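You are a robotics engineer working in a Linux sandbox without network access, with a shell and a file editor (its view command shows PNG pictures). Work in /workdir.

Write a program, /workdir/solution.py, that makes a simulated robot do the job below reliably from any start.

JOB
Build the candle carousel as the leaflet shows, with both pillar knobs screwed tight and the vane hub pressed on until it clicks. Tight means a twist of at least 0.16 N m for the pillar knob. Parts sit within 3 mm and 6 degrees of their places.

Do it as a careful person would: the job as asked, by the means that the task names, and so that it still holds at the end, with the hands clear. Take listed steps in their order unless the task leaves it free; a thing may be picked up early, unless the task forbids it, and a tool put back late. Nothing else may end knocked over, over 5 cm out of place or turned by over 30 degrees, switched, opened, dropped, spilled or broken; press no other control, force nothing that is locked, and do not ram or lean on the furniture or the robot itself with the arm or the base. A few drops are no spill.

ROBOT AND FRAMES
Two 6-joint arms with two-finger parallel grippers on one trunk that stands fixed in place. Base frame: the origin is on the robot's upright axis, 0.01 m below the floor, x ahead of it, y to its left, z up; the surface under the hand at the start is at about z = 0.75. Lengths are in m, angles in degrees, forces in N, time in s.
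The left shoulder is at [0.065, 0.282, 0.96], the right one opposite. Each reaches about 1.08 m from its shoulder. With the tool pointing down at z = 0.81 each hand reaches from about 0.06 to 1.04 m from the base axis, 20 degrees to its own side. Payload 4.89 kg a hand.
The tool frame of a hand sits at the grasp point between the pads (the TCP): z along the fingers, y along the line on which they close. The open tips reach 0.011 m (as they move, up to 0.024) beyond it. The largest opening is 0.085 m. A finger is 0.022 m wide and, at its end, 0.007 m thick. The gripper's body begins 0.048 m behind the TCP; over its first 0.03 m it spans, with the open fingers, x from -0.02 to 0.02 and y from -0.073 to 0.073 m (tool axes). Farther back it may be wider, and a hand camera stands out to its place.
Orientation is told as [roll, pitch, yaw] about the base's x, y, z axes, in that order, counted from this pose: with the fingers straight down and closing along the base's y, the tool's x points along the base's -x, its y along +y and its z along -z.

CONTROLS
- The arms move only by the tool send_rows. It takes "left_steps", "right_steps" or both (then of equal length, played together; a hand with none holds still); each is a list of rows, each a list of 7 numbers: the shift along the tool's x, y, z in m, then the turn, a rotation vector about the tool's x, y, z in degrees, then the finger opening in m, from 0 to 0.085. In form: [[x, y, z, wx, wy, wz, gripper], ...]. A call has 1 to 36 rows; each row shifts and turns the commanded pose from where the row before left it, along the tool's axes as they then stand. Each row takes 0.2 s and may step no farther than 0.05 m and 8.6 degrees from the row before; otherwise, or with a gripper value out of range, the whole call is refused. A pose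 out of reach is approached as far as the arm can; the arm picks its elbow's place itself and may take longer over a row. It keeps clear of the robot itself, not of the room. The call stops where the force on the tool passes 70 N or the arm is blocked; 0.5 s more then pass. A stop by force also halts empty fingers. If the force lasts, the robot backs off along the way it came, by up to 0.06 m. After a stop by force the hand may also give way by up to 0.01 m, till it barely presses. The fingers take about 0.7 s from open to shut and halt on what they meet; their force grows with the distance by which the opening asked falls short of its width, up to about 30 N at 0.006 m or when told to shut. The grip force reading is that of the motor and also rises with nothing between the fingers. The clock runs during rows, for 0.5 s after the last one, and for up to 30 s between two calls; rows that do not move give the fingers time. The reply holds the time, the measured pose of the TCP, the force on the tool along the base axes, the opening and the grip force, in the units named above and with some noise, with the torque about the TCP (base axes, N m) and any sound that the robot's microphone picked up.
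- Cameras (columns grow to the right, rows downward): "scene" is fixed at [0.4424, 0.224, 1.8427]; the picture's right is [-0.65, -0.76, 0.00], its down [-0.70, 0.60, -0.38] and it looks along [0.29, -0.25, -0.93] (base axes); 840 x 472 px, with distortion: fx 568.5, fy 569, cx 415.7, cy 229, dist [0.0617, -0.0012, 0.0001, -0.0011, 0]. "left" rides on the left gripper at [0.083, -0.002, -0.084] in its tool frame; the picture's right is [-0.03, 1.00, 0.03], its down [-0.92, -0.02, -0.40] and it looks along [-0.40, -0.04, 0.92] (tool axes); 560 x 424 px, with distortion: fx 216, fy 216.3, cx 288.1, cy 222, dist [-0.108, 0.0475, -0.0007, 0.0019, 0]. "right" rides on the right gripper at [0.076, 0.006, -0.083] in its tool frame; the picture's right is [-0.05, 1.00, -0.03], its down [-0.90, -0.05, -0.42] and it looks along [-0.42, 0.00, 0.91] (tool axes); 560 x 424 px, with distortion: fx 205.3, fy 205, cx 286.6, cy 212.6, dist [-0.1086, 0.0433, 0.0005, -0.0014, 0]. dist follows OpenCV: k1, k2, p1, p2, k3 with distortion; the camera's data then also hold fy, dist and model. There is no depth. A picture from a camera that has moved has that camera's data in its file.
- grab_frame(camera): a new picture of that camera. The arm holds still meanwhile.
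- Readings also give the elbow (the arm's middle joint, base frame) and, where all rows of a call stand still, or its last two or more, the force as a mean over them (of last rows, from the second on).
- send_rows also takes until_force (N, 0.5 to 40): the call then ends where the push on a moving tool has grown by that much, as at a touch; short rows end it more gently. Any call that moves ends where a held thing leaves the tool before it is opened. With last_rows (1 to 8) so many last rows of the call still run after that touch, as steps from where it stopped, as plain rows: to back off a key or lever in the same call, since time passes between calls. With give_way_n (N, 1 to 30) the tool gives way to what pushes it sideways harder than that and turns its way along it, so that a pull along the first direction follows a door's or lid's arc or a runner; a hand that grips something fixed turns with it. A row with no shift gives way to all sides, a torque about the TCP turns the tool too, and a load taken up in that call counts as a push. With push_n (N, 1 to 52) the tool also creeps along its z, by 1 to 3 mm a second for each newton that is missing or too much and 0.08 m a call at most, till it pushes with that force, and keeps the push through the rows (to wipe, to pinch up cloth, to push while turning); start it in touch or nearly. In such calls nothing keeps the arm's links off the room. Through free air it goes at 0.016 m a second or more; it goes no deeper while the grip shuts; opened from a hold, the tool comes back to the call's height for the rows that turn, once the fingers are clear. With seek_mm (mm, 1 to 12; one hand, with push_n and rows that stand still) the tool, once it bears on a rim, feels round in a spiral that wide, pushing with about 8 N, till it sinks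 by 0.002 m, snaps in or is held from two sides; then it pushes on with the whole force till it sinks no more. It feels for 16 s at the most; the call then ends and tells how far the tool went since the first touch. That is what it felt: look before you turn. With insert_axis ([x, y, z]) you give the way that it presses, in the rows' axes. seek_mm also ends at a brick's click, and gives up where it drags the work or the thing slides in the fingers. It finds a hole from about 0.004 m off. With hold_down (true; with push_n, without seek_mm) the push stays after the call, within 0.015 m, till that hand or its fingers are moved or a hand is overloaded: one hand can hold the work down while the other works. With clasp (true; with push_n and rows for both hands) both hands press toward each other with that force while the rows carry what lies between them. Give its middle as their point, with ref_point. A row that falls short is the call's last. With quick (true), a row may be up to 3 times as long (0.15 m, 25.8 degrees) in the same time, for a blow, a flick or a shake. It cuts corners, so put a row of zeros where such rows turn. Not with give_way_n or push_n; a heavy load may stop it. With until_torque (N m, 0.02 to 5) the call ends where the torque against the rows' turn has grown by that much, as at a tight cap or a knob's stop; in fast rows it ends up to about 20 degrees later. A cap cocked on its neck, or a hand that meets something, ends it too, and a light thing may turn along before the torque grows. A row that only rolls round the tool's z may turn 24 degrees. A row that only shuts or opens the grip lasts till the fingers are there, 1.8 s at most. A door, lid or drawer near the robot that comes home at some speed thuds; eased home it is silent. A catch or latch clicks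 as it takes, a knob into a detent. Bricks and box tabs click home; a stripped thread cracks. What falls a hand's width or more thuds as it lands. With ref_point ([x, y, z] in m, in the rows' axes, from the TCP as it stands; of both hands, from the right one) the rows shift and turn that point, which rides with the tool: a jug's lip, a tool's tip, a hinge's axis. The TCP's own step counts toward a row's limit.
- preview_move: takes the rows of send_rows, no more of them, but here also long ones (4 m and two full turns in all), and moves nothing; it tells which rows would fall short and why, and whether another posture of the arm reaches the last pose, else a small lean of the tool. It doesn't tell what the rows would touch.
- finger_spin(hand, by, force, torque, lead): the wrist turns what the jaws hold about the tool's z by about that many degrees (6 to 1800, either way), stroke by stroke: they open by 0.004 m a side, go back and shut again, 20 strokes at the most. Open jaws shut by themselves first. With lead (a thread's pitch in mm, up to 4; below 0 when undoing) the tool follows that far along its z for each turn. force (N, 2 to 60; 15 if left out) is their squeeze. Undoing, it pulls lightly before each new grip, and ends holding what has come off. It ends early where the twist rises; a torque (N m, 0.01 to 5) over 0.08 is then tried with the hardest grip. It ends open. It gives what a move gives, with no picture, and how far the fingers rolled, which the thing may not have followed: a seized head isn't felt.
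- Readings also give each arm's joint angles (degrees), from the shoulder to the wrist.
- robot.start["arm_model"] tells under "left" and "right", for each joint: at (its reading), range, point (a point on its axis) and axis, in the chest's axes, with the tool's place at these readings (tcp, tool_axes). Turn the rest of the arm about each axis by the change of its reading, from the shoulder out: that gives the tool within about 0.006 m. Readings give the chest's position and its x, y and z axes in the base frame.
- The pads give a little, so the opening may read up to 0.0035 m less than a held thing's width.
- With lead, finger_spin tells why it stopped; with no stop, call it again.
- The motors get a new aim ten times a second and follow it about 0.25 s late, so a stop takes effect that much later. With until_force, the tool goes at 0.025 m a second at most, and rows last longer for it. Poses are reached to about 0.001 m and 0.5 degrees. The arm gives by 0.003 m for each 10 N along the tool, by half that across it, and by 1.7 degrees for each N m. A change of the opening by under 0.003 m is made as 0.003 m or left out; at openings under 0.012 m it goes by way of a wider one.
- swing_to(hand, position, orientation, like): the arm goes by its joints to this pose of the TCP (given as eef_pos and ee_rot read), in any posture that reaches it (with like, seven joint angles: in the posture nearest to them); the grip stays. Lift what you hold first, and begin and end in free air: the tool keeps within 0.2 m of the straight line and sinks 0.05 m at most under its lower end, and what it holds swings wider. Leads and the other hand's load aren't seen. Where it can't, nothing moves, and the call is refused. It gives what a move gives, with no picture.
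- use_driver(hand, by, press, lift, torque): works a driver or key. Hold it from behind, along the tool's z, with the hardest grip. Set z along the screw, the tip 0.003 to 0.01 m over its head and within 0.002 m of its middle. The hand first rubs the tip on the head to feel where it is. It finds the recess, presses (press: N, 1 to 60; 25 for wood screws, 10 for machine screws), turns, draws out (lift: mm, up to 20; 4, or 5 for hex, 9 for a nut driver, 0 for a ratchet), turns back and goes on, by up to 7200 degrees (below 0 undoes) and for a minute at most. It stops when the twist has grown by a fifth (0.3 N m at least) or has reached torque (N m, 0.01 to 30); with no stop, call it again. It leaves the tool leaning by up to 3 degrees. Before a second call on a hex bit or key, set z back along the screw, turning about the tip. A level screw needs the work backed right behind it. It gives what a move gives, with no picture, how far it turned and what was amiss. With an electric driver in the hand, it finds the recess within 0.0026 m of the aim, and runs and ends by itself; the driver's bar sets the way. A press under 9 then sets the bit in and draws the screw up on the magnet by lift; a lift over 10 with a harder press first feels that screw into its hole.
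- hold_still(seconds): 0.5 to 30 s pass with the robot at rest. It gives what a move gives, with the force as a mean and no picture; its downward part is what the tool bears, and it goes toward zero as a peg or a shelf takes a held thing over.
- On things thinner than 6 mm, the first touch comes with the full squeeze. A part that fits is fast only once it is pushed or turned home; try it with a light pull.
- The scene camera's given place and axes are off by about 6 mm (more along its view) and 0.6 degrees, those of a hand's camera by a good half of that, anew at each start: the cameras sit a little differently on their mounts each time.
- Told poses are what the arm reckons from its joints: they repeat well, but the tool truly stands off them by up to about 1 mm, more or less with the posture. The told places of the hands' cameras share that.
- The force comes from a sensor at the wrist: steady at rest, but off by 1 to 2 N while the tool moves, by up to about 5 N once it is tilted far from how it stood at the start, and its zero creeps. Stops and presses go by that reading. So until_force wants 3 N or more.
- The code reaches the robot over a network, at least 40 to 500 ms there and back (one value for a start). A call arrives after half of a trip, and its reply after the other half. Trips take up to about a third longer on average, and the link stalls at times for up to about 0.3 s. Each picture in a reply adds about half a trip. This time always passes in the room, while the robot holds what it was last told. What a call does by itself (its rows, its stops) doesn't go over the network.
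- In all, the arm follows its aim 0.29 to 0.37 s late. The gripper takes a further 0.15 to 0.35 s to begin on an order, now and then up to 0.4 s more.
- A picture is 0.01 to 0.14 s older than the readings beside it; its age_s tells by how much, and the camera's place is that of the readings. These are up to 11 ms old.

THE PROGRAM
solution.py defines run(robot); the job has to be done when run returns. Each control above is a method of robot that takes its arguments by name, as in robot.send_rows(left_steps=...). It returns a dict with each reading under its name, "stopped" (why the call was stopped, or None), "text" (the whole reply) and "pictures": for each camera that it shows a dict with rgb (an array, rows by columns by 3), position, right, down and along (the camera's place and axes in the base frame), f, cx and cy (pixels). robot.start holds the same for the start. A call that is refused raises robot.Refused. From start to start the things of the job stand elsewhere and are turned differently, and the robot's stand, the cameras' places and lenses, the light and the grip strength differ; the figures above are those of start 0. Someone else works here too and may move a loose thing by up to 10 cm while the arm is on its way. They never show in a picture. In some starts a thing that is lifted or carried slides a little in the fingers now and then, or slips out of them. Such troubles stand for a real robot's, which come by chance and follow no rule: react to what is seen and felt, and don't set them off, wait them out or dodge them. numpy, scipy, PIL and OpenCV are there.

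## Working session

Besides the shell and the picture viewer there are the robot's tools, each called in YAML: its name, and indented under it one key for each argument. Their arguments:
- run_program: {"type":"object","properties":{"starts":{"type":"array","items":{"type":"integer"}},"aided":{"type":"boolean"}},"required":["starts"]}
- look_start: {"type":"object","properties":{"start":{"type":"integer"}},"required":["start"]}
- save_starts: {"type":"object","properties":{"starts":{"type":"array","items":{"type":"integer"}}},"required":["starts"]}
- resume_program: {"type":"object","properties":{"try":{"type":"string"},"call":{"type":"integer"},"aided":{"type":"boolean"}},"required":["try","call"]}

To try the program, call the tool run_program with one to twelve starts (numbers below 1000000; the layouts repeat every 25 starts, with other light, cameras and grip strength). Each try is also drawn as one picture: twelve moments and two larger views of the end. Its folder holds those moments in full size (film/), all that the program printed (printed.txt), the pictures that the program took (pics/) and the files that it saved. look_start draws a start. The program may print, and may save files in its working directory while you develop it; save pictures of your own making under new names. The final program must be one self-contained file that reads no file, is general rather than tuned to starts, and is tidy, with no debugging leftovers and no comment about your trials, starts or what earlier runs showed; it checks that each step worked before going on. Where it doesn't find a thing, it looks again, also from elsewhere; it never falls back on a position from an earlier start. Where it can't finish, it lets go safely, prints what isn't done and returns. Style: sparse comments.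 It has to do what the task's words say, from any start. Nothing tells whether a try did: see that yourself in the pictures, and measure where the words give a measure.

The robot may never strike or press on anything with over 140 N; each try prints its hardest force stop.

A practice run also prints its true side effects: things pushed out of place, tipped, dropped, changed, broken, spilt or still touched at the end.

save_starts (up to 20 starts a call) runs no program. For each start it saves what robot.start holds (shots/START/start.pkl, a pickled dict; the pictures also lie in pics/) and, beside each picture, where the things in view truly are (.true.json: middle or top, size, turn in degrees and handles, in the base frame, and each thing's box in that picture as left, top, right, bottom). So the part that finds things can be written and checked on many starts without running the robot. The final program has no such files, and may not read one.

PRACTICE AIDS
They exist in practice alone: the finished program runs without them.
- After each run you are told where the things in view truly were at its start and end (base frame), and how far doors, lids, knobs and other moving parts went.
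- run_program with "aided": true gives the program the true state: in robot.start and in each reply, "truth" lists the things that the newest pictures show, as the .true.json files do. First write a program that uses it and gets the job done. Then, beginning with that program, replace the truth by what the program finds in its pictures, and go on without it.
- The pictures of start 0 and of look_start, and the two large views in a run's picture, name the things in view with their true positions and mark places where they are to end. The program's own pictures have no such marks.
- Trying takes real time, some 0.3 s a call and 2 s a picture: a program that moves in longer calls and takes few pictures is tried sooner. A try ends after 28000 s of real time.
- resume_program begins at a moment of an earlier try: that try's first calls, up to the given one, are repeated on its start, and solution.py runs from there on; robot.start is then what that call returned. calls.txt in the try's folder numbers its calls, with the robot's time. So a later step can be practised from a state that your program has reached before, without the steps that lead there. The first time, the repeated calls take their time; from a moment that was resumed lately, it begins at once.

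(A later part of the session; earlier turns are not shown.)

```bash
cd /workdir && cat src/06_arm.py src/07_plan.py
```

```text
# -------------------------------------------------------------------- arms

DOWN = frame(turn=Y * math.pi)
SHOULDER = np.array([0.06, -0.42, 0.96])
UPPER, FORE, OFFSET, WRIST, HAND = 0.425, 0.392, 0.134, 0.1, 0.242
LIMITS = np.radians([[-80, -60, 14, -50, 20, -168], [80, 100, 150, 250, 160, 168]])
WIDE = 0.085
ARM_BALLS = 32


def tool_pose(place, yaw=0.0, tilt=0.0, roll=0.0):
    """Fingers down, then tilted forward (away from the camera) and turned about the vertical."""
    return frame(place, Z * yaw) @ frame(turn=-Y * tilt) @ frame(turn=X * roll) @ DOWN


def between(a, b, share):
    turn = turn_of(b @ inverse(a)) * share
    return shifted(turned(a, turn, a[:3, 3]), (b[:3, 3] - a[:3, 3]) * share)


def gap(a, b):
    return norm(a[:3, 3] - b[:3, 3]), norm(turn_of(b @ inverse(a)))


def line(a, b, step, turn=7 * DEG):
    distance, angle = gap(a, b)
    count = max(1, math.ceil(distance / step), math.ceil(angle / turn))
    return [between(a, b, (k + 1) / count) for k in range(count)]


class Arm:
    """One arm: its kinematics (the left mirrors the right), its readings and the pose it was last told."""

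    def __init__(self, robot, side):
        self.robot, self.side = robot, side
        self.mirror = np.array([1, 1 if side == "right" else -1, 1])
        self.root = SHOULDER * self.mirror
        self.rest = tool_pose(np.array([0.55, -0.45, 1.05]) * self.mirror)
        self.clicks, self.misses, self.grasp, self.hold = 0, 0, None, None
        self.read(robot.start)
        self.aim, self.grip, self.held = self.pose, min(self.opening, WIDE), None
        self.fix = np.eye(4)
        self.bracket = inverse(self.pose) @ View(self.picture(), self).told
        self.hands = {}

    @property
    def lens(self):
        return self.bracket @ self.fix

    def hand(self, opening):
        key = round(opening / MM)
        if key not in self.hands:
            self.hands[key] = Hand(key * MM, self.bracket)
        return self.hands[key]

    def read(self, reply):
        roll, pitch, yaw = np.radians(reply[self.side + "_ee_rot"])
        self.pose = tool_pose(reply[self.side + "_eef_pos"], yaw, -pitch, roll)
        self.force = np.array(reply[self.side + "_wrist_force"])
        self.opening, self.stopped = reply[self.side + "_opening"], reply["stopped"]
        self.clicks += bool(re.search("heard:.*(snap|click)", reply["text"]))

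    def picture(self):
        return self.robot.grab_frame(camera=self.side)["pictures"][self.side]

    def joints(self, pose, strict=True):
        """The six joint angles for a tool pose, or None where it is out of reach."""
        x, _, z, place = pose[:3].T * self.mirror
        wx, wy, wz = place - SHOULDER - HAND * z
        if strict and math.hypot(wx, wy) < 0.3:
            return None
        pan = math.atan2(wy, wx) - math.asin(OFFSET / math.hypot(wx, wy))
        c, s = math.cos(pan), math.sin(pan)
        out, across = c * z[0] + s * z[1], c * z[1] - s * z[0]
        slope = math.atan2(out, -z[2])
        u, v = c * wx + s * wy - WRIST * math.cos(slope), wz - WRIST * math.sin(slope)
        cosine = min(1, (u * u + v * v - UPPER ** 2 - FORE ** 2) / (2 * UPPER * FORE))
        elbow = math.acos(cosine)
        lift = math.atan2(u, v) - math.atan2(FORE * math.sin(elbow), UPPER + FORE * cosine)
        link = np.array([c * math.cos(slope), s * math.cos(slope), math.sin(slope)])
        roll = math.atan2(link @ (pose[:3, 1] * self.mirror) * self.mirror[1], -link @ x)
        angles = np.array([pan, lift, elbow, lift + elbow + slope, math.acos(np.clip(across, -1, 1)), roll])
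        return angles if not strict or ((angles > LIMITS[0]) & (angles < LIMITS[1])).all() else None

    def forward(self, angles):
        """The tool pose at these joint angles, and the links as balls (x, y, z, radius)."""
        pan, lift, elbow, pitch, bend, roll = angles
        out, side = polar(1, pan), polar(1, pan + math.pi / 2)
        slope = pitch - lift - elbow
        link = math.cos(slope) * out + math.sin(slope) * Z
        under = math.sin(slope) * out - math.cos(slope) * Z
        knee = SHOULDER + UPPER * (math.sin(lift) * out + math.cos(lift) * Z)
        end = knee + FORE * (math.sin(lift + elbow) * out + math.cos(lift + elbow) * Z)
        cross = end + OFFSET * side
        wrist = cross + WRIST * link
        z = math.cos(bend) * side + math.sin(bend) * under
        flank = math.sin(bend) * side - math.cos(bend) * under
        x = math.sin(roll) * flank - math.cos(roll) * link
        y = math.cos(roll) * flank + math.sin(roll) * link
        pose = np.eye(4)
        pose[:3] = (np.array([x, y * self.mirror[1], z, wrist + HAND * z]) * self.mirror).T
        limbs = ((SHOULDER + OFFSET * side, knee + OFFSET * side, 0.065, 6), (knee, knee + 0.15 * side, 0.07, 3),
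                 (knee, end, 0.05, 8), (end - 0.025 * side, cross, 0.05, 5),
                 (cross - 0.03 * link, wrist, 0.05, 4), (wrist - 0.03 * z, wrist + 0.09 * z, 0.048, 5))
        starts, ends, radii, counts = zip(*limbs)
        shares = np.array([[k / (count - 1)] for count in counts for k in range(count)])
        centres = np.repeat(starts, counts, 0) * (1 - shares) + np.repeat(ends, counts, 0) * shares
        return pose, np.column_stack([centres * self.mirror, np.repeat(radii, counts)])

    def body(self, pose):
        """Balls round the links, the camera, the hand and what it holds."""
        parts = [(self.lens[:3, 3], 0.035), (-Z * 0.08, 0.08), (-Z * 0.015, 0.03 + self.opening / 2)]
        if self.held:
            parts.append((apply(self.held.local, self.held.shape.middle), self.held.shape.radius))
        links = self.forward(self.joints(pose, strict=False))[1]
        return np.vstack([links] + [[*apply(pose, centre), radius] for centre, radius in parts])

    def effort(self, pose):
        turns = self.joints(pose, strict=False) - self.joints(self.aim, strict=False)
        return 0.2 * math.sqrt(abs(turns) @ (3, 2, 1, 1, 1, 1))

    def glide(self, start, end, step=0.04, turn=8.3 * DEG):
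        """Poses on the way that is straight in the joints' angles."""
        a, b = self.joints(start, strict=False), self.joints(end, strict=False)
        count = len(line(start, end, step, turn))
        while True:
            poses = [self.forward(a + (b - a) * k / count)[0] for k in range(1, count)] + [end]
            excess = np.max([np.divide(gap(p, q), (step, turn)) for p, q in zip([start] + poses, poses)])
            if excess <= 1:
                return poses
            count = math.ceil(count * excess)

    def follow(self, poses, **options):
        """Sends one row for each pose. Returns whether the arm went through without a stop."""
        for first in range(0, len(poses), 36):
            chunk = [self.aim] + poses[first:first + 36]
            steps = [inverse(a) @ b for a, b in zip(chunk, chunk[1:])]
            rows = [[*step[:3, 3].tolist(), *np.degrees(turn_of(step)).tolist(), float(self.grip)] for step in steps]
            self.read(self.robot.send_rows(**{self.side + "_steps": rows}, **options))
            self.aim = chunk[-1]
            if set(options) - {"until_force"} or self.stopped and "on the row's line" not in self.stopped:
                self.aim = self.pose
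            elif self.stopped:
                way = chunk[-1][:3, 3] - chunk[0][:3, 3]
                self.aim = between(chunk[0], chunk[-1], (self.pose[:3, 3] - chunk[0][:3, 3]) @ way / (way @ way))
            if self.held and self.opening < 2.5 * MM:
                thing = self.let_go()
                thing.lost = True
                raise Trouble(f"the {thing.kind} slipped out of the fingers")
            if self.stopped:
                return False
        return True

    def move(self, pose, step=0.02, **options):
        return self.follow(line(self.aim, pose, step), **options)

    def shift(self, by, step=0.02, **options):
        return self.move(shifted(self.aim, by), step, **options)

        self.grip = min(opening, WIDE)
        self.follow([self.aim] * 2)

    def settle(self):
        """The pads centre what they hold: it can only slide and turn between them."""
        pad = frame(self.grasp.pad)
        slide = inverse(pad) @ self.held.local @ self.hold @ pad
        self.held.local = pad @ frame(slide[:3, 3] * (1, 0, 1), turn_of(slide) * Y) @ inverse(self.hold @ pad)

    def seek(self):
        self.follow([self.aim] * 2, push_n=8, seek_mm=3, insert_axis=(-self.aim[2, :3]).tolist())

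    def spin(self, **order):
        self.read(self.robot.finger_spin(hand=self.side, **order))
        self.aim = self.pose

    def let_go(self):
        thing, self.held = self.held, None
        thing.attach(None)
        return thing

    def trim(self, point, place):
        """Brings a point of the tool over a place. Turning about the wrist is finer than shifting."""
        for _ in range(3):
            miss = (place - apply(self.pose, point)) * (1, 1, 0)
            if norm(miss) < 0.35 * MM:
                break
            wrist = apply(self.aim, -Z * HAND)
            lever = apply(self.aim, point) - wrist
            self.move(turned(self.aim, np.cross(lever, miss) / (lever @ lever), wrist))


# ---------------------------------------------------------------- planning

class Grasp:
    """A tool pose in a thing's axes. The pads meet `depth` behind their tips and reach down to `floor`."""

    def __init__(self, width, depth, tilt, floor=0.0, at=(0, 0, 0), turn=np.eye(4), play=14, cost=0.0, final=True):
        corner = np.clip(11 - depth, 0, 4) * np.sign(tilt)
        below = depth * math.cos(tilt * DEG) + (11 - abs(corner)) * math.sin(abs(tilt) * DEG)
        at = np.array([*at[:2], max(at[2], floor + below) if floor else at[2]])
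        self.pad = np.array([corner * MM, 0, tip_reach(width * MM) - depth * MM])
        self.pose = frame(at * MM) @ turn @ tool_pose((0, 0, 0), 0, tilt * DEG) @ frame(-self.pad)
        self.width, self.wide, self.final = width * MM, (width + play) * MM, final
        self.cost = cost + (tilt / 45) ** 2 + 0.15 * max(0, 14 - play)


def all_grasps(kind):
    for tilt, play in itertools.product((0, 12, 25, 35, 45, 55, 65, 78), (14, 8)):
        for tilt in {tilt, -tilt}:
            grasp = functools.partial(Grasp, tilt=tilt, play=play)
            if kind == "tealight":
                yield grasp(38, 7, floor=8.3, final=abs(tilt) < 30)
                yield grasp(38, 8, floor=3, final=False)
            elif kind == "turntable":
                yield grasp(14, 10, at=Z * 98)
                yield grasp(14, 14, at=Z * 85)
                yield grasp(14, 9, at=Z * 70, cost=0.5)
                yield grasp(5.6, 7, at=Z * 135, cost=1.5, play=play + 8)
            elif kind == "tree":
                yield grasp(24.8, 11, floor=3, at=Z * 18, final=abs(tilt) > 20)
                yield grasp(21, 6, at=Z * 31, cost=2, play=play + 4, final=False)
            elif kind == "snowman":
                yield grasp(24.2, 12, at=Z * 24, final=abs(tilt) > 20)
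            elif kind == "pillar":
                yield grasp(21, 16, at=Z * 80)
                yield grasp(21, 14, at=Z * 56)
                yield grasp(21, 9, at=Z * 70, cost=0.5)
            elif kind == "crossbar":
                yield grasp(24.4, 7, floor=2.6, final=abs(tilt) < 20)
                for roll in (-110, -90, -70, 70, 90, 110):
                    yield grasp(14, 3, at=Z * 6, turn=frame(turn=X * roll * DEG), play=play + 6, final=False)
            elif kind == "knob":
                yield grasp(25.4, 9, floor=2.6, final=tilt == 0)
            elif kind == "hub":
                yield grasp(14, 9, floor=16.4, final=tilt == 0)
            elif kind == "base" and abs(tilt) < 50 and play > 10:
                yield from (grasp(18, 8, floor=24.3, turn=turn) for turn in spins(180, 15))
            elif kind == "rack" and abs(tilt) < 50:
                yield from (grasp(48, 8, floor=10, at=Y * y, turn=frame(turn=Z * 90 * DEG), cost=abs(y) / 100)
                            for y in range(-88, 89, 22))
            elif kind == "vane" and abs(tilt) < 60:
                grasp = functools.partial(grasp, play=play / 2 + 4)
                for flip in spins(360, 180):
                    yield grasp(11.8, 6, floor=3, at=X * 14, turn=flip, final=abs(tilt) < 40)
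                    yield grasp(11.8, 6, floor=5, at=X * 14, turn=flip, cost=0.6, final=abs(tilt) < 40)
                    for roll in np.arange(0, 360, 7.5) * DEG if play < 10 and abs(tilt) < 40 else []:
                        yield grasp(11.8 * (abs(math.cos(roll)) + abs(math.sin(roll))), 3.5, at=(18, 0, 5.9),
                                    turn=frame(turn=X * roll) @ flip, cost=1 + abs(math.sin(2 * roll)) / 2, final=False)


@functools.cache
def grasps(kind, arm):
    """The grasps in which only the pads come near the thing, the best first."""
    found = []
    for grasp in all_grasps(kind):
        gaps = [arm.hand(opening).gaps(apply(inverse(backed(grasp.pose, by)), SHAPES[kind].cloud))[2:].min()
                for opening, by in ((grasp.width, 0), (grasp.wide, 0), (grasp.wide, 0.03), (grasp.wide, 0.06))]
        if min(gaps) > (4 if kind == "base" else 1) * MM:
            found.append(grasp)
    return sorted(found, key=lambda grasp: grasp.cost)


@functools.cache
def symmetries(kind):
    return [np.eye(4)] if kind == "vane" else spins(360, 180 if kind in ("crossbar", "base", "rack") else 15)


def backed(pose, by=0.06):
    return pose @ frame(-Z * by)


def cheapest(options):
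    return min((option for option in options if option and option[0] < math.inf),
               key=lambda option: option[0], default=None)


Move = collections.namedtuple("Move", "cost arm thing grasp hold goal")
NEEDED = np.array([0.4, 0.4] + [1, 3, 3, 3] * 2 + [3, 5, 5, 8, 8]) * MM
TRANSIT = 16 * MM


class Space:
    """The table and the things on it as obstacles."""

    def __init__(self, scene, without=(), shunned=()):
        self.height, self.shunned = scene.height, shunned
        self.points = np.vstack([[[0, 0, -9]]] + [apply(t.pose, t.shape.cloud)
                                                  for t in scene.things if t not in without and not t.lost])
        self.tree = cKDTree(self.points)

    def gaps(self, arm, pose, opening):
        """The room round each box of the hand and, last, round the links."""
        hand = arm.hand(opening)
        near = self.points[self.tree.query_ball_point(apply(pose, (0.015, 0, -0.06)), 0.125, return_sorted=False)]
        boxes = np.minimum(hand.gaps(apply(inverse(pose), near)), apply(pose, hand.corners)[..., 2].min(1) - self.height)
        balls = arm.forward(arm.joints(pose, strict=False))[1][9:]
        links = np.minimum(self.tree.query(balls[:, :3], distance_upper_bound=0.1)[0], balls[:, 2] - self.height)
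        return np.append(boxes, (links - balls[:, 3]).min())

    def room(self, arm, pose):
        """The room round the arm with what it holds."""
        room = self.gaps(arm, pose, max(arm.grip, arm.opening)).min()
        if arm.held:
            load = apply(pose @ arm.held.local, arm.held.shape.cloud[::2])
            room = min(room, load[:, 2].min() - self.height, self.tree.query(load, distance_upper_bound=0.03)[0].min())
        return room

    def cost(self, arm, pose, grasp, rise, limit):
        """How awkward it is to open or shut here, with the thing coming or going from `rise` above."""
        angles = []
        for end in (pose, shifted(pose, Z * rise), backed(pose)):
            angles.append(arm.joints(end))
            if angles[-1] is None or abs(angles[-1][5]) > 160 * DEG:
                return math.inf
        angles = np.array(angles) / DEG
        cost = strain = (ramp(angles[:, 2].min(), 32, 14) + ramp(abs(angles[0, 4] - 90), 35, 70)
                         + abs(angles[0, 5]) / 600 + 2 * ramp(pose[1, 3] * arm.mirror[1], 0.2, 0.4)
                         + sum(np.less(gap(pose, other), (0.012, 12 * DEG)).all() for other in self.shunned))
        stations = [(backed(pose, by), grasp.wide) for by in (0, 0.02, 0.04, 0.06)]
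        stations += [(shifted(pose, Z * by), grasp.width) for by in np.linspace(0, rise, 2 + int(rise / 0.03))]
        gaps = math.inf
        for station in stations:
            if cost >= limit or (gaps := np.minimum(gaps, self.gaps(arm, *station) - NEEDED)).min() < 0:
                return math.inf
            cost = strain + 0.6 * (ramp(gaps, 0.01, 0) ** 2).sum()
        return cost

    def easiest(self, arm, kind, grasp, hold, poses, rise, limit=math.inf):
        """(cost, pose) among these poses of a thing and their like, for the tool pose `hold` in its axes."""
        best = None
        for pose, spin in itertools.product(poses, symmetries(kind)):
            if (cost := self.cost(arm, pose @ spin @ hold, grasp, rise, limit)) < limit:
                best, limit = (cost, pose @ spin), cost
        return best

    def move(self, arms, thing, start, lift, goals, rise, final, limit=math.inf):
        """The best way to take a thing at `start` and bring it to one of the goals, or None."""
        best, level = None, start
        if len(symmetries(thing.kind)) > 2 and lean(start) > 20 * DEG:
            level = start @ frame(turn=Z * heading(start[2, :3]))
        options = [(grasp, arm) for arm in arms for grasp in grasps(thing.kind, arm) if grasp.final or not final]
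        for grasp, arm in sorted(options, key=lambda option: option[0].cost):
            left = limit - grasp.cost
            take = left > 0 and self.easiest(arm, thing.kind, grasp, grasp.pose, [level], lift, left)
            put = take and (self.easiest(arm, thing.kind, grasp, grasp.pose, goals, rise, left - take[0])
                            if goals else (0, take[1]))
            if put:
                spin, limit = inverse(start) @ take[1], grasp.cost + take[0] + put[0]
                best = Move(limit, arm, thing, grasp, spin @ grasp.pose, put[1] @ inverse(spin))
        return best

    def grip(self, arms, thing):
        """The best way to take a thing and put it back, or None."""
        return self.move(arms, thing, thing.pose, thing.sunk, None, 0, False)

    def covers(self, thing):
        points = apply(inverse(thing.pose), self.points[self.tree.query_ball_point(thing.middle, 0.1)])
        points = points[~thing.shape.contains(points, 2 * MM)]
        return any(thing.shape.contains(points - thing.pose[2, :3] * by * MM, 2 * MM).any() for by in range(4, 40, 4))

    def ladder(self, arm, pose, balls):
        """Poses that lead from this one up into the open, round whatever is in the way."""
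        inward = unit((arm.root - pose[:3, 3]) * (1, 1, 0))
        axes = np.array([Z, inward, np.cross(Z, inward)]) * 0.02
        queue, seen, highest = [(0, (0, 0, 0), [], 0)], {(0, 0, 0)}, [pose]
        while queue and len(seen) < 600 and highest[-1][2, 3] < self.height + 0.36:
            _, cell, rungs, needed = heapq.heappop(queue)
            rung = shifted(pose, cell @ axes)
            if rungs and (arm.joints(rung) is None or not apart(arm, [rung], balls)):
                continue
            room = self.room(arm, rung)
            if rungs and min(room, self.room(arm, between(rungs[-1], rung, 0.5))) < needed:
                continue
            if rung[2, 3] > highest[-1][2, 3]:
                highest = rungs + [rung]
            for step in itertools.product((0, 1), (-1, 0, 1), (-1, 0, 1)):
                up, back, side = after = tuple(np.add(cell, step))
                if after not in seen:
                    seen.add(after)
                    rank = 0.3 * (abs(side) + abs(back)) - 0.28 * back - up
                    heapq.heappush(queue, (rank, after, rungs + [rung], min(room - MM, 9 * MM)))
        return highest

    def route(self, arm, goal, lowest, balls):
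        """Legs of poses that lead the arm to the goal, clear of the things and of the other arm's balls."""
        def clear(a, b):
            poses = [a] + arm.glide(a, b, 0.025)
            return (all(self.room(arm, pose) > TRANSIT for pose in [b] + poses[::3] + poses[1::3] + poses[2::3])
                    and apart(arm, poses, balls))

        def corners(rungs):
            ways = unit(np.diff([rung[:3, 3] for rung in rungs], axis=0))
            return [rung for k, rung in enumerate(rungs[1:]) if k + 1 == len(ways) or ways[k] @ ways[k + 1] < 0.999]

        def nearer(pose):
            place = arm.root + unit((pose[:3, 3] - arm.root) * (1, 1, 0)) * 0.62
            return shifted(pose, (*place[:2], self.height + 0.33) - pose[:3, 3])

        ladders = self.ladder(arm, arm.aim, balls), self.ladder(arm, goal, balls)
        for detour, level in itertools.product((0, 1), np.arange(lowest, 0.4, 0.03) + self.height):
            up, down = (rungs[:1 + sum(rung[2, 3] < level for rung in rungs)] for rungs in ladders)
            stops = [up[-1]] + [nearer(up[-1]), nearer(down[-1])] * detour + [down[-1]]
            if all(arm.joints(b) is not None and clear(a, b) for a, b in zip(stops, stops[1:])):
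                return [corners(up)] + [[stop] for stop in stops[1:]] + [corners(down[::-1])]
        return None


def apart(arm, poses, balls, margin=0.02):
    return balls is None or all(
        (cdist(own[:, :3], balls[:, :3]) - own[:, 3:] - balls[:, 3]).min() > margin for own in map(arm.body, poses))


def outlooks(arm, point, slopes, distances):
    """(tool pose, line of sight) from which the hand's camera looks past the fingers at a point."""
    for yaw, slope, flipped in itertools.product(np.arange(0, 360, 20) * DEG, np.radians(slopes), (0, 1)):
        pose = tool_pose((0, 0, 0), *((yaw + math.pi, slope - 92 * DEG) if flipped else (yaw, 75 * DEG - slope)))
        for distance in distances:
            sight = polar(math.cos(slope), yaw, -math.sin(slope)) * distance
            outlook = shifted(pose, point - sight - apply(pose, arm.lens[:3, 3]))
            if arm.joints(outlook) is not None:
                yield outlook, sight


class Floor:
    """The table from above: the room round each spot of the part that is known to be table."""

    CELL = 5 * MM

    def __init__(self, outline, obstacles):
        self.low = outline.min(0) - 0.15
        size = tuple(self.cells(outline.max(0) + 0.15))
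        table = cv2.fillConvexPoly(np.zeros(size, np.uint8), cv2.convexHull(self.cells(outline)[:, ::-1].copy()), 1)
        self.spots = np.argwhere(table[::2, ::2]) * 2 * self.CELL + self.low
        cells = self.cells(obstacles[:, :2])
        free = np.ones(size, np.uint8)
        free[tuple(cells[((cells >= 0) & (cells < size)).all(1)].T)] = 0
        self.map = cv2.distanceTransform(free, cv2.DIST_L2, 5) * self.CELL * table

    def cells(self, places):
        return ((places - self.low) / self.CELL).round().astype(np.int32)

    def room(self, footprint):
        """For each spot, the room round these points when they are laid on it."""
        footprint = footprint[thin(footprint[:, :2], 8 * MM), :2]
        return self.map[tuple(self.cells(self.spots[:, None] + footprint).T)].min(0)
```

```bash
cd /workdir && cat src/08_work.py
```

```text
# ---------------------------------------------------------------- handling

SURVEY = [(0.70, -0.50, 0, 0), (0.88, -0.52, 0, 20), (0.84, -0.42, 90, 25), (0.88, -0.25, 10, 20),
          (0.82, -0.28, -90, 10), (0.85, -0.05, 30, 20), (0.70, -0.08, 0, -5), (0.68, -0.25, 165, 0)]
LEAFLET = ["tealight", "turntable", "tree", "snowman", "pillar", "crossbar", "knob", "hub", "vane"]
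HOVER = 18 * MM
RACK_LEEWAY = 40 * MM


class Worker:
    """Moves the arms about the table and keeps track of the things on it."""

    def __init__(self, robot):
        self.robot, self.scene = robot, Scene()
        self.arms = [Arm(robot, side) for side in ("right", "left")]
        self.main, self.table = self.arms[0], None
        self.start_afresh()

    def start_afresh(self):
        self.shunned, self.reserved = [], np.zeros((0, 3))
        for thing in self.scene.things:
            thing.alarms = 0

    def other(self, arm):
        return self.arms[arm is self.arms[0]]

    def the(self, kind):
        return self.scene.all(kind)[0]

    def space(self, *without):
        return Space(self.scene, without, self.shunned)

    def holder(self):
        return next((arm for arm in self.arms if arm.held), None)

    def go(self, arm, stops):
        poses = [pose for a, b in zip([arm.aim] + stops, stops) for pose in arm.glide(a, b)]
        if poses and (not arm.follow(poses) or gap(arm.pose, stops[-1])[0] > 8 * MM):
            arm.follow([arm.aim] * 3)
            if gap(arm.pose, stops[-1])[0] > 8 * MM:
                arm.aim = arm.pose
                raise Trouble(f"the {arm.side} arm did not arrive")

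    def travel(self, arm, goal, then=()):
        """Brings the tool to the goal. The other arm makes way, also for the poses that will follow."""
        other, space = self.other(arm), self.space(arm.held)
        lowest = 0.21 * any(t.lost for t in self.scene.things)
        balls = other.body(other.aim)
        legs = apart(arm, [goal, *then], balls) and space.route(arm, goal, lowest, balls)
        if not legs and gap(other.aim, other.rest)[0] > 0.01:
            for leg in self.space(other.held).route(other, other.rest, lowest, arm.body(arm.aim)) or []:
                self.go(other, leg)
            balls = other.body(other.aim)
            legs = apart(arm, [goal, *then], balls) and space.route(arm, goal, lowest, balls)
        if not legs:
            raise Trouble(f"no free way for the {arm.side} arm")
        for leg in legs:
            self.go(arm, leg)

    def look(self, arm):
        other = self.other(arm)
        hands = [(a.hand(a.opening).shape, a.pose) for a in self.arms]
        return View(arm.picture(), arm, hands, other.body(other.pose)[:ARM_BALLS])

    def audit(self, view):
        """Marks the loose things that should show in this view and don't."""
        for thing in self.scene.things:
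            if not (thing.parent or thing.alarms or thing.kind == "leaflet") and norm(view.eye - thing.middle) < 0.4:
                others, before = [t for t in self.scene.things if t is not thing], thing.pose
                points = apply(before, thing.shape.skin[thing.shape.lit(before)[:24]])
                if view.unblocked(points, others).mean() > 0.8 and rating(thing, [view], others) < 0.2:
                    thing.lost |= not self.confirm(thing, [view])
                    if gap(before, thing.pose)[0] < 5 * MM:
                        thing.pose = before

    def confirm(self, thing, views):
        """Fits a resting thing anew. Returns whether it is there."""
        before, things = thing.pose, self.scene.things
        turn = 5 * (len(symmetries(thing.kind)) < 3 or thing.kind == "hub" or lean(before) > 20 * DEG)
        if refine(thing, views, freedom(3, 0, 0, turn), things) > 0.6:
            return True
        if rating(thing, views, things) > 0.55 * SURE.get(thing.kind, 0.48):
            return True
        thing.pose = before
        return False

    def photograph(self, turn=0.0):
        views = []
        for arm in self.arms:
            goals = [tool_pose(np.array([x, y, 1.0]) * arm.mirror, (yaw - turn) * DEG * arm.mirror[1], tilt * DEG)
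                     for x, y, yaw, tilt in SURVEY]
            for goal in goals + [arm.rest]:
                arm.grip = 0 if arm.held else WIDE
                if self.table is None:
                    self.go(arm, [goal])
                elif arm.joints(goal) is not None and self.space(arm.held).room(arm, goal) > TRANSIT:
                    self.travel(arm, goal)
                if goal is not arm.rest:
                    views.append(self.look(arm))
        return views

    def survey(self):
        scene, views = self.scene, []
        for arm in self.arms:
            self.go(arm, [arm.rest])
        for turn in (0, 35, 70):
            views += self.photograph(turn)
            scene.survey(views)
            missing = [kind for kind in ["base", *LEAFLET] if len(scene.all(kind)) < KIT[kind]]
            if not missing:
                break
        else:
            raise Unfinished("not found: " + ", ".join(missing))
        self.table = np.vstack([apply(t.pose, t.shape.cloud) if t.kind in TOPS else t.middle
                                for t in scene.things if t.kind != "leaflet"])[:, :2]
        self.main = min(self.arms, key=lambda arm: norm(self.the("turntable").place - arm.root))
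        rise = self.feel_table() - scene.height
        if abs(rise) < 6 * MM:
            scene.height += rise
            for thing in scene.things:
                thing.pose = shifted(thing.pose, Z * rise)
        scene.calibrate(views, (3, 2, 2), 1e-6)
        for thing in scene.things:
            tilt = 4 * (lean(thing.pose) > DEG or thing.kind == "vane")
            refine(thing, best_views(thing, views, 5), freedom(2, tilt / 2, tilt, 2), scene.things, reaches=(3, 2, 2))

    def feel_table(self):
        arm, space = self.other(self.main), self.space()
        floor = Floor(self.table, space.points)
        distance = norm(floor.spots - arm.root[:2], axis=1)
        spot = floor.spots[(np.minimum(floor.room(np.zeros((1, 3))), 0.06) - abs(distance - 0.78) / 5).argmax()]
        arm.grip = 0.02
        place = np.array([*spot, self.scene.height + tip_reach(arm.grip) + 0.03])
        self.travel(arm, tool_pose(place, heading(place - arm.root)))
        arm.shift(-Z * 0.02, until_force=5)
        arm.shift(-Z * 0.02, MM, until_force=3)
        height = arm.pose[2, 3] - tip_reach(arm.grip)
        arm.shift(Z * 0.03)
        return height

    def peer(self, point, views):
        """Looks at a point from a side that these views don't have."""
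        sights = [unit(point - view.eye) for view in views]
        options = []
        for arm in self.arms:
            for pose, sight in outlooks(arm, point, (45, 60, 75), (0.3, 0.36, 0.42)):
                if not arm.held and pose[2, 3] > self.scene.height + 0.2:
                    novelty = min([0.8] + [norm(unit(sight) - s) for s in sights])
                    options.append((6 * norm(sight) - 3 * novelty + arm.effort(pose), arm, pose))
        space = self.space()
        for _, arm, pose in sorted(options, key=lambda option: option[0]):
            arm.grip = WIDE
            if space.room(arm, pose) > TRANSIT:
                with contextlib.suppress(Trouble):
                    self.travel(arm, pose)
                    return self.look(arm)
        raise Trouble("there is no free place to look from")

    def find_lost(self):
        scene = self.scene
        for thing in [t for t in scene.things if t.lost]:
            print(f"Looking for the {thing.kind}.")
            point = np.array([*thing.middle[:2], scene.height])
            views, region = [], (point - 0.22, point + 0.22)
            for count in (3, 2, 0):
                for _ in range(count):
                    views.append(self.peer(point, views))
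                if not count:
                    views, region = views + self.photograph(), TABLE
                known = Scene(scene.height, [t for t in scene.things if not t.lost and not t.rides(thing)])
                found = known.search(thing.kind, 1, views, region, [thing.pose])
                if found and (found[0].rating > SURE.get(thing.kind, 0.48) * (0.7 + count / 10)):
                    thing.alarms += norm(found[0].middle - thing.middle) < 4 * MM
                    flipped = thing.kind == "base" and found[0].pose[:3, 0] @ thing.pose[:3, 0] < 0
                    thing.pose, thing.lost = found[0].pose @ frame(turn=Z * math.pi * flipped), False
                    break
            else:
                raise Unfinished(f"a {thing.kind} is nowhere to be seen")

    def pick(self, move):
        arm, thing, grasp = move.arm, move.thing, move.grasp
        arm.grip = grasp.wide
        self.shunned.append(thing.pose @ move.hold)
        self.travel(arm, backed(thing.pose @ move.hold), [thing.pose @ move.hold])
        for far, near in ((0.06, 0.02), (0.02, 0)):
            view = self.look(arm)
            thing.lost = not self.confirm(thing, [view]) and not thing.alarms
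            self.audit(view)
            if any(t.lost for t in self.scene.things):
                self.shunned.pop()
                arm.move(backed(arm.aim, 0.06 - far))
                raise Trouble("something has been moved")
            goal = thing.pose @ move.hold
            arm.move(backed(goal, far))
            if not arm.move(backed(goal, near), until_force=6) and gap(arm.pose, goal)[0] > 2.5 * MM:
                arm.move(backed(goal))
                thing.lost = True
                raise Trouble(f"the fingers met something beside the {thing.kind}")
        arm.trim(grasp.pad, apply(goal, grasp.pad))
        arm.set_grip(0)
        if not -6 * MM < arm.opening - grasp.width < (2 if grasp.final else 6) * MM or arm.opening < 2.5 * MM:
            arm.set_grip(grasp.wide)
            arm.move(backed(goal))
            thing.lost = True
            raise Trouble(f"the {thing.kind} was not gripped properly")
        self.shunned.pop()
        thing.attach(arm)
        arm.held, arm.grasp, arm.hold, arm.misses, thing.alarms = thing, grasp, move.hold, 0, 0
        arm.settle()
        arm.shift(Z * thing.sunk, 0.008)

    def release(self, arm):
        thing, grasp = arm.let_go(), arm.grasp
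        arm.set_grip(arm.opening + min(8 * MM, grasp.wide - grasp.width))
        for back in (0.06, 0.04, 0.02):
            if arm.joints(backed(arm.aim, back)) is not None:
                arm.move(backed(arm.aim, back), 0.012)
                break

    def set_down(self, arm, goal):
        thing = arm.held
        pose = goal @ inverse(thing.local)
        if thing.kind in TOPS:
            end = shifted(pose, Z * thing.sunk)
            self.travel(self.other(arm), self.other(arm).rest)
            turns = arm.glide(arm.aim, end, 0.008, 3 * DEG)
            places = np.linspace(arm.aim[:3, 3], end[:3, 3], len(turns) + 1)[1:]
            if not arm.follow([shifted(turn, place - turn[:3, 3]) for turn, place in zip(turns, places)]):
                raise Trouble(f"the {thing.kind} met something")
        else:
            self.travel(arm, shifted(pose, Z * HOVER), [pose])
        arm.move(shifted(pose, -Z * 1.5 * MM), 2 * MM, until_force=3.5 + 3 * (thing.kind == "base"))
        self.release(arm)
        thing.pose, thing.sunk = goal, min(thing.sunk, HOVER)
        thing.lost = not self.confirm(thing, [self.look(arm)]) or thing.kind == "crossbar" and lean(goal) > DEG

    def spots(self, thing, space):
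        """Poses in which the thing could wait on the table, in easy reach of both arms."""
        floor = Floor(self.table, np.vstack([space.points, self.reserved]))
        rests = [{"vane": LYING_VANE, "turntable": resting("turntable", 0, 30)}.get(thing.kind, np.eye(4))]
        if thing.kind == "crossbar" and lean(thing.pose) > 30 * DEG:
            rests = [resting("crossbar", math.copysign(40, thing.pose[2, 1]))]
        reach = np.array([norm(floor.spots - arm.root[:2], axis=1) for arm in self.arms])
        wanted = [self.main, self.holder() or min(self.arms, key=lambda arm: norm(thing.place - arm.root))]
        costs = sum(ramp(reach[self.arms.index(arm)], 0.74, 1.14) * 8 for arm in wanted)
        costs += norm(floor.spots - thing.place[:2], axis=1)
        long = thing.kind in ("vane", "crossbar", "turntable")
        for spin, rest in itertools.product(spins(360, 30) if long else [np.eye(4)] * 4, rests):
            rest = spin @ shifted(rest, apply(rest, thing.shape.middle) * (-1, -1, 0))
            room = floor.room(apply(rest, thing.shape.cloud))
            best = (costs + 2 * ramp(room, 0.06, 0.01) + 9 * (room < 0.012)).argmin()
            if room[best] >= 0.012:
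                yield shifted(rest, (*floor.spots[best], self.scene.height))
            costs += (0.15 if long else 2) * (norm(floor.spots - floor.spots[best], axis=1) < 0.05)

    def blockers(self, thing):
        """The fewest loose things that must give way before this one can be gripped, and that grip."""
        loose = [t for t in self.scene.things if t.kind in (*LEAFLET, "rack") and not t.parent and t is not thing]
        move = self.space(thing, *loose).grip(self.arms, thing)
        if not move:
            raise Unfinished(f"there is no way to grip the {thing.kind}")
        for other in sorted(loose, key=lambda t: -t.shape.radius):
            rest = [t for t in loose if t is not other]
            space = self.space(thing, *rest)
            if space.cost(move.arm, thing.pose @ move.hold, move.grasp, thing.sunk, math.inf) < math.inf:
                loose = rest
            elif instead := space.grip(self.arms, thing):
                loose, move = rest, instead
        return loose, move

    def shift_rack(self, rack, thing, ignored):
        """Moves a rack aside, by as little as lets the fingers at a thing beside it."""
        space, before, options = self.space(rack), rack.pose, []
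        riders = [t for t in self.scene.things if t.kind in LEAFLET and self.space(*set(self.scene.things) - {t}).covers(rack)
                  and t.place[2] > self.scene.height + 18 * MM]
        around = apply(inverse(before), self.space(rack, *riders).points)
        crowding = rack.shape.contains(around, 3 * MM).sum()
        for radius, angle in itertools.product((20 * MM, 32 * MM), np.arange(0, 360, 30) * DEG):
            way = polar(radius, angle)
            bumps = max(rack.shape.contains(around - way * share, 3 * MM).sum() for share in (0.5, 1))
            rack.pose = before @ frame(way)
            if norm(rack.strayed + way) < RACK_LEEWAY and bumps <= crowding:
                move = self.space(thing, *ignored).grip(self.arms, thing)
                options.append(move and (move.cost + 30 * radius + bumps / 10, way))
        rack.pose = before
        best, move = cheapest(options), space.grip(self.arms, rack)
        if not (best and move):
            return False
        self.pick(move)
        rack.strayed = rack.strayed + best[1]
        for rider in riders:
            rider.pose = shifted(rider.pose, before[:3, :3] @ best[1])
        self.set_down(move.arm, before @ frame(best[1]))
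        thing.lost = True
        return True
```

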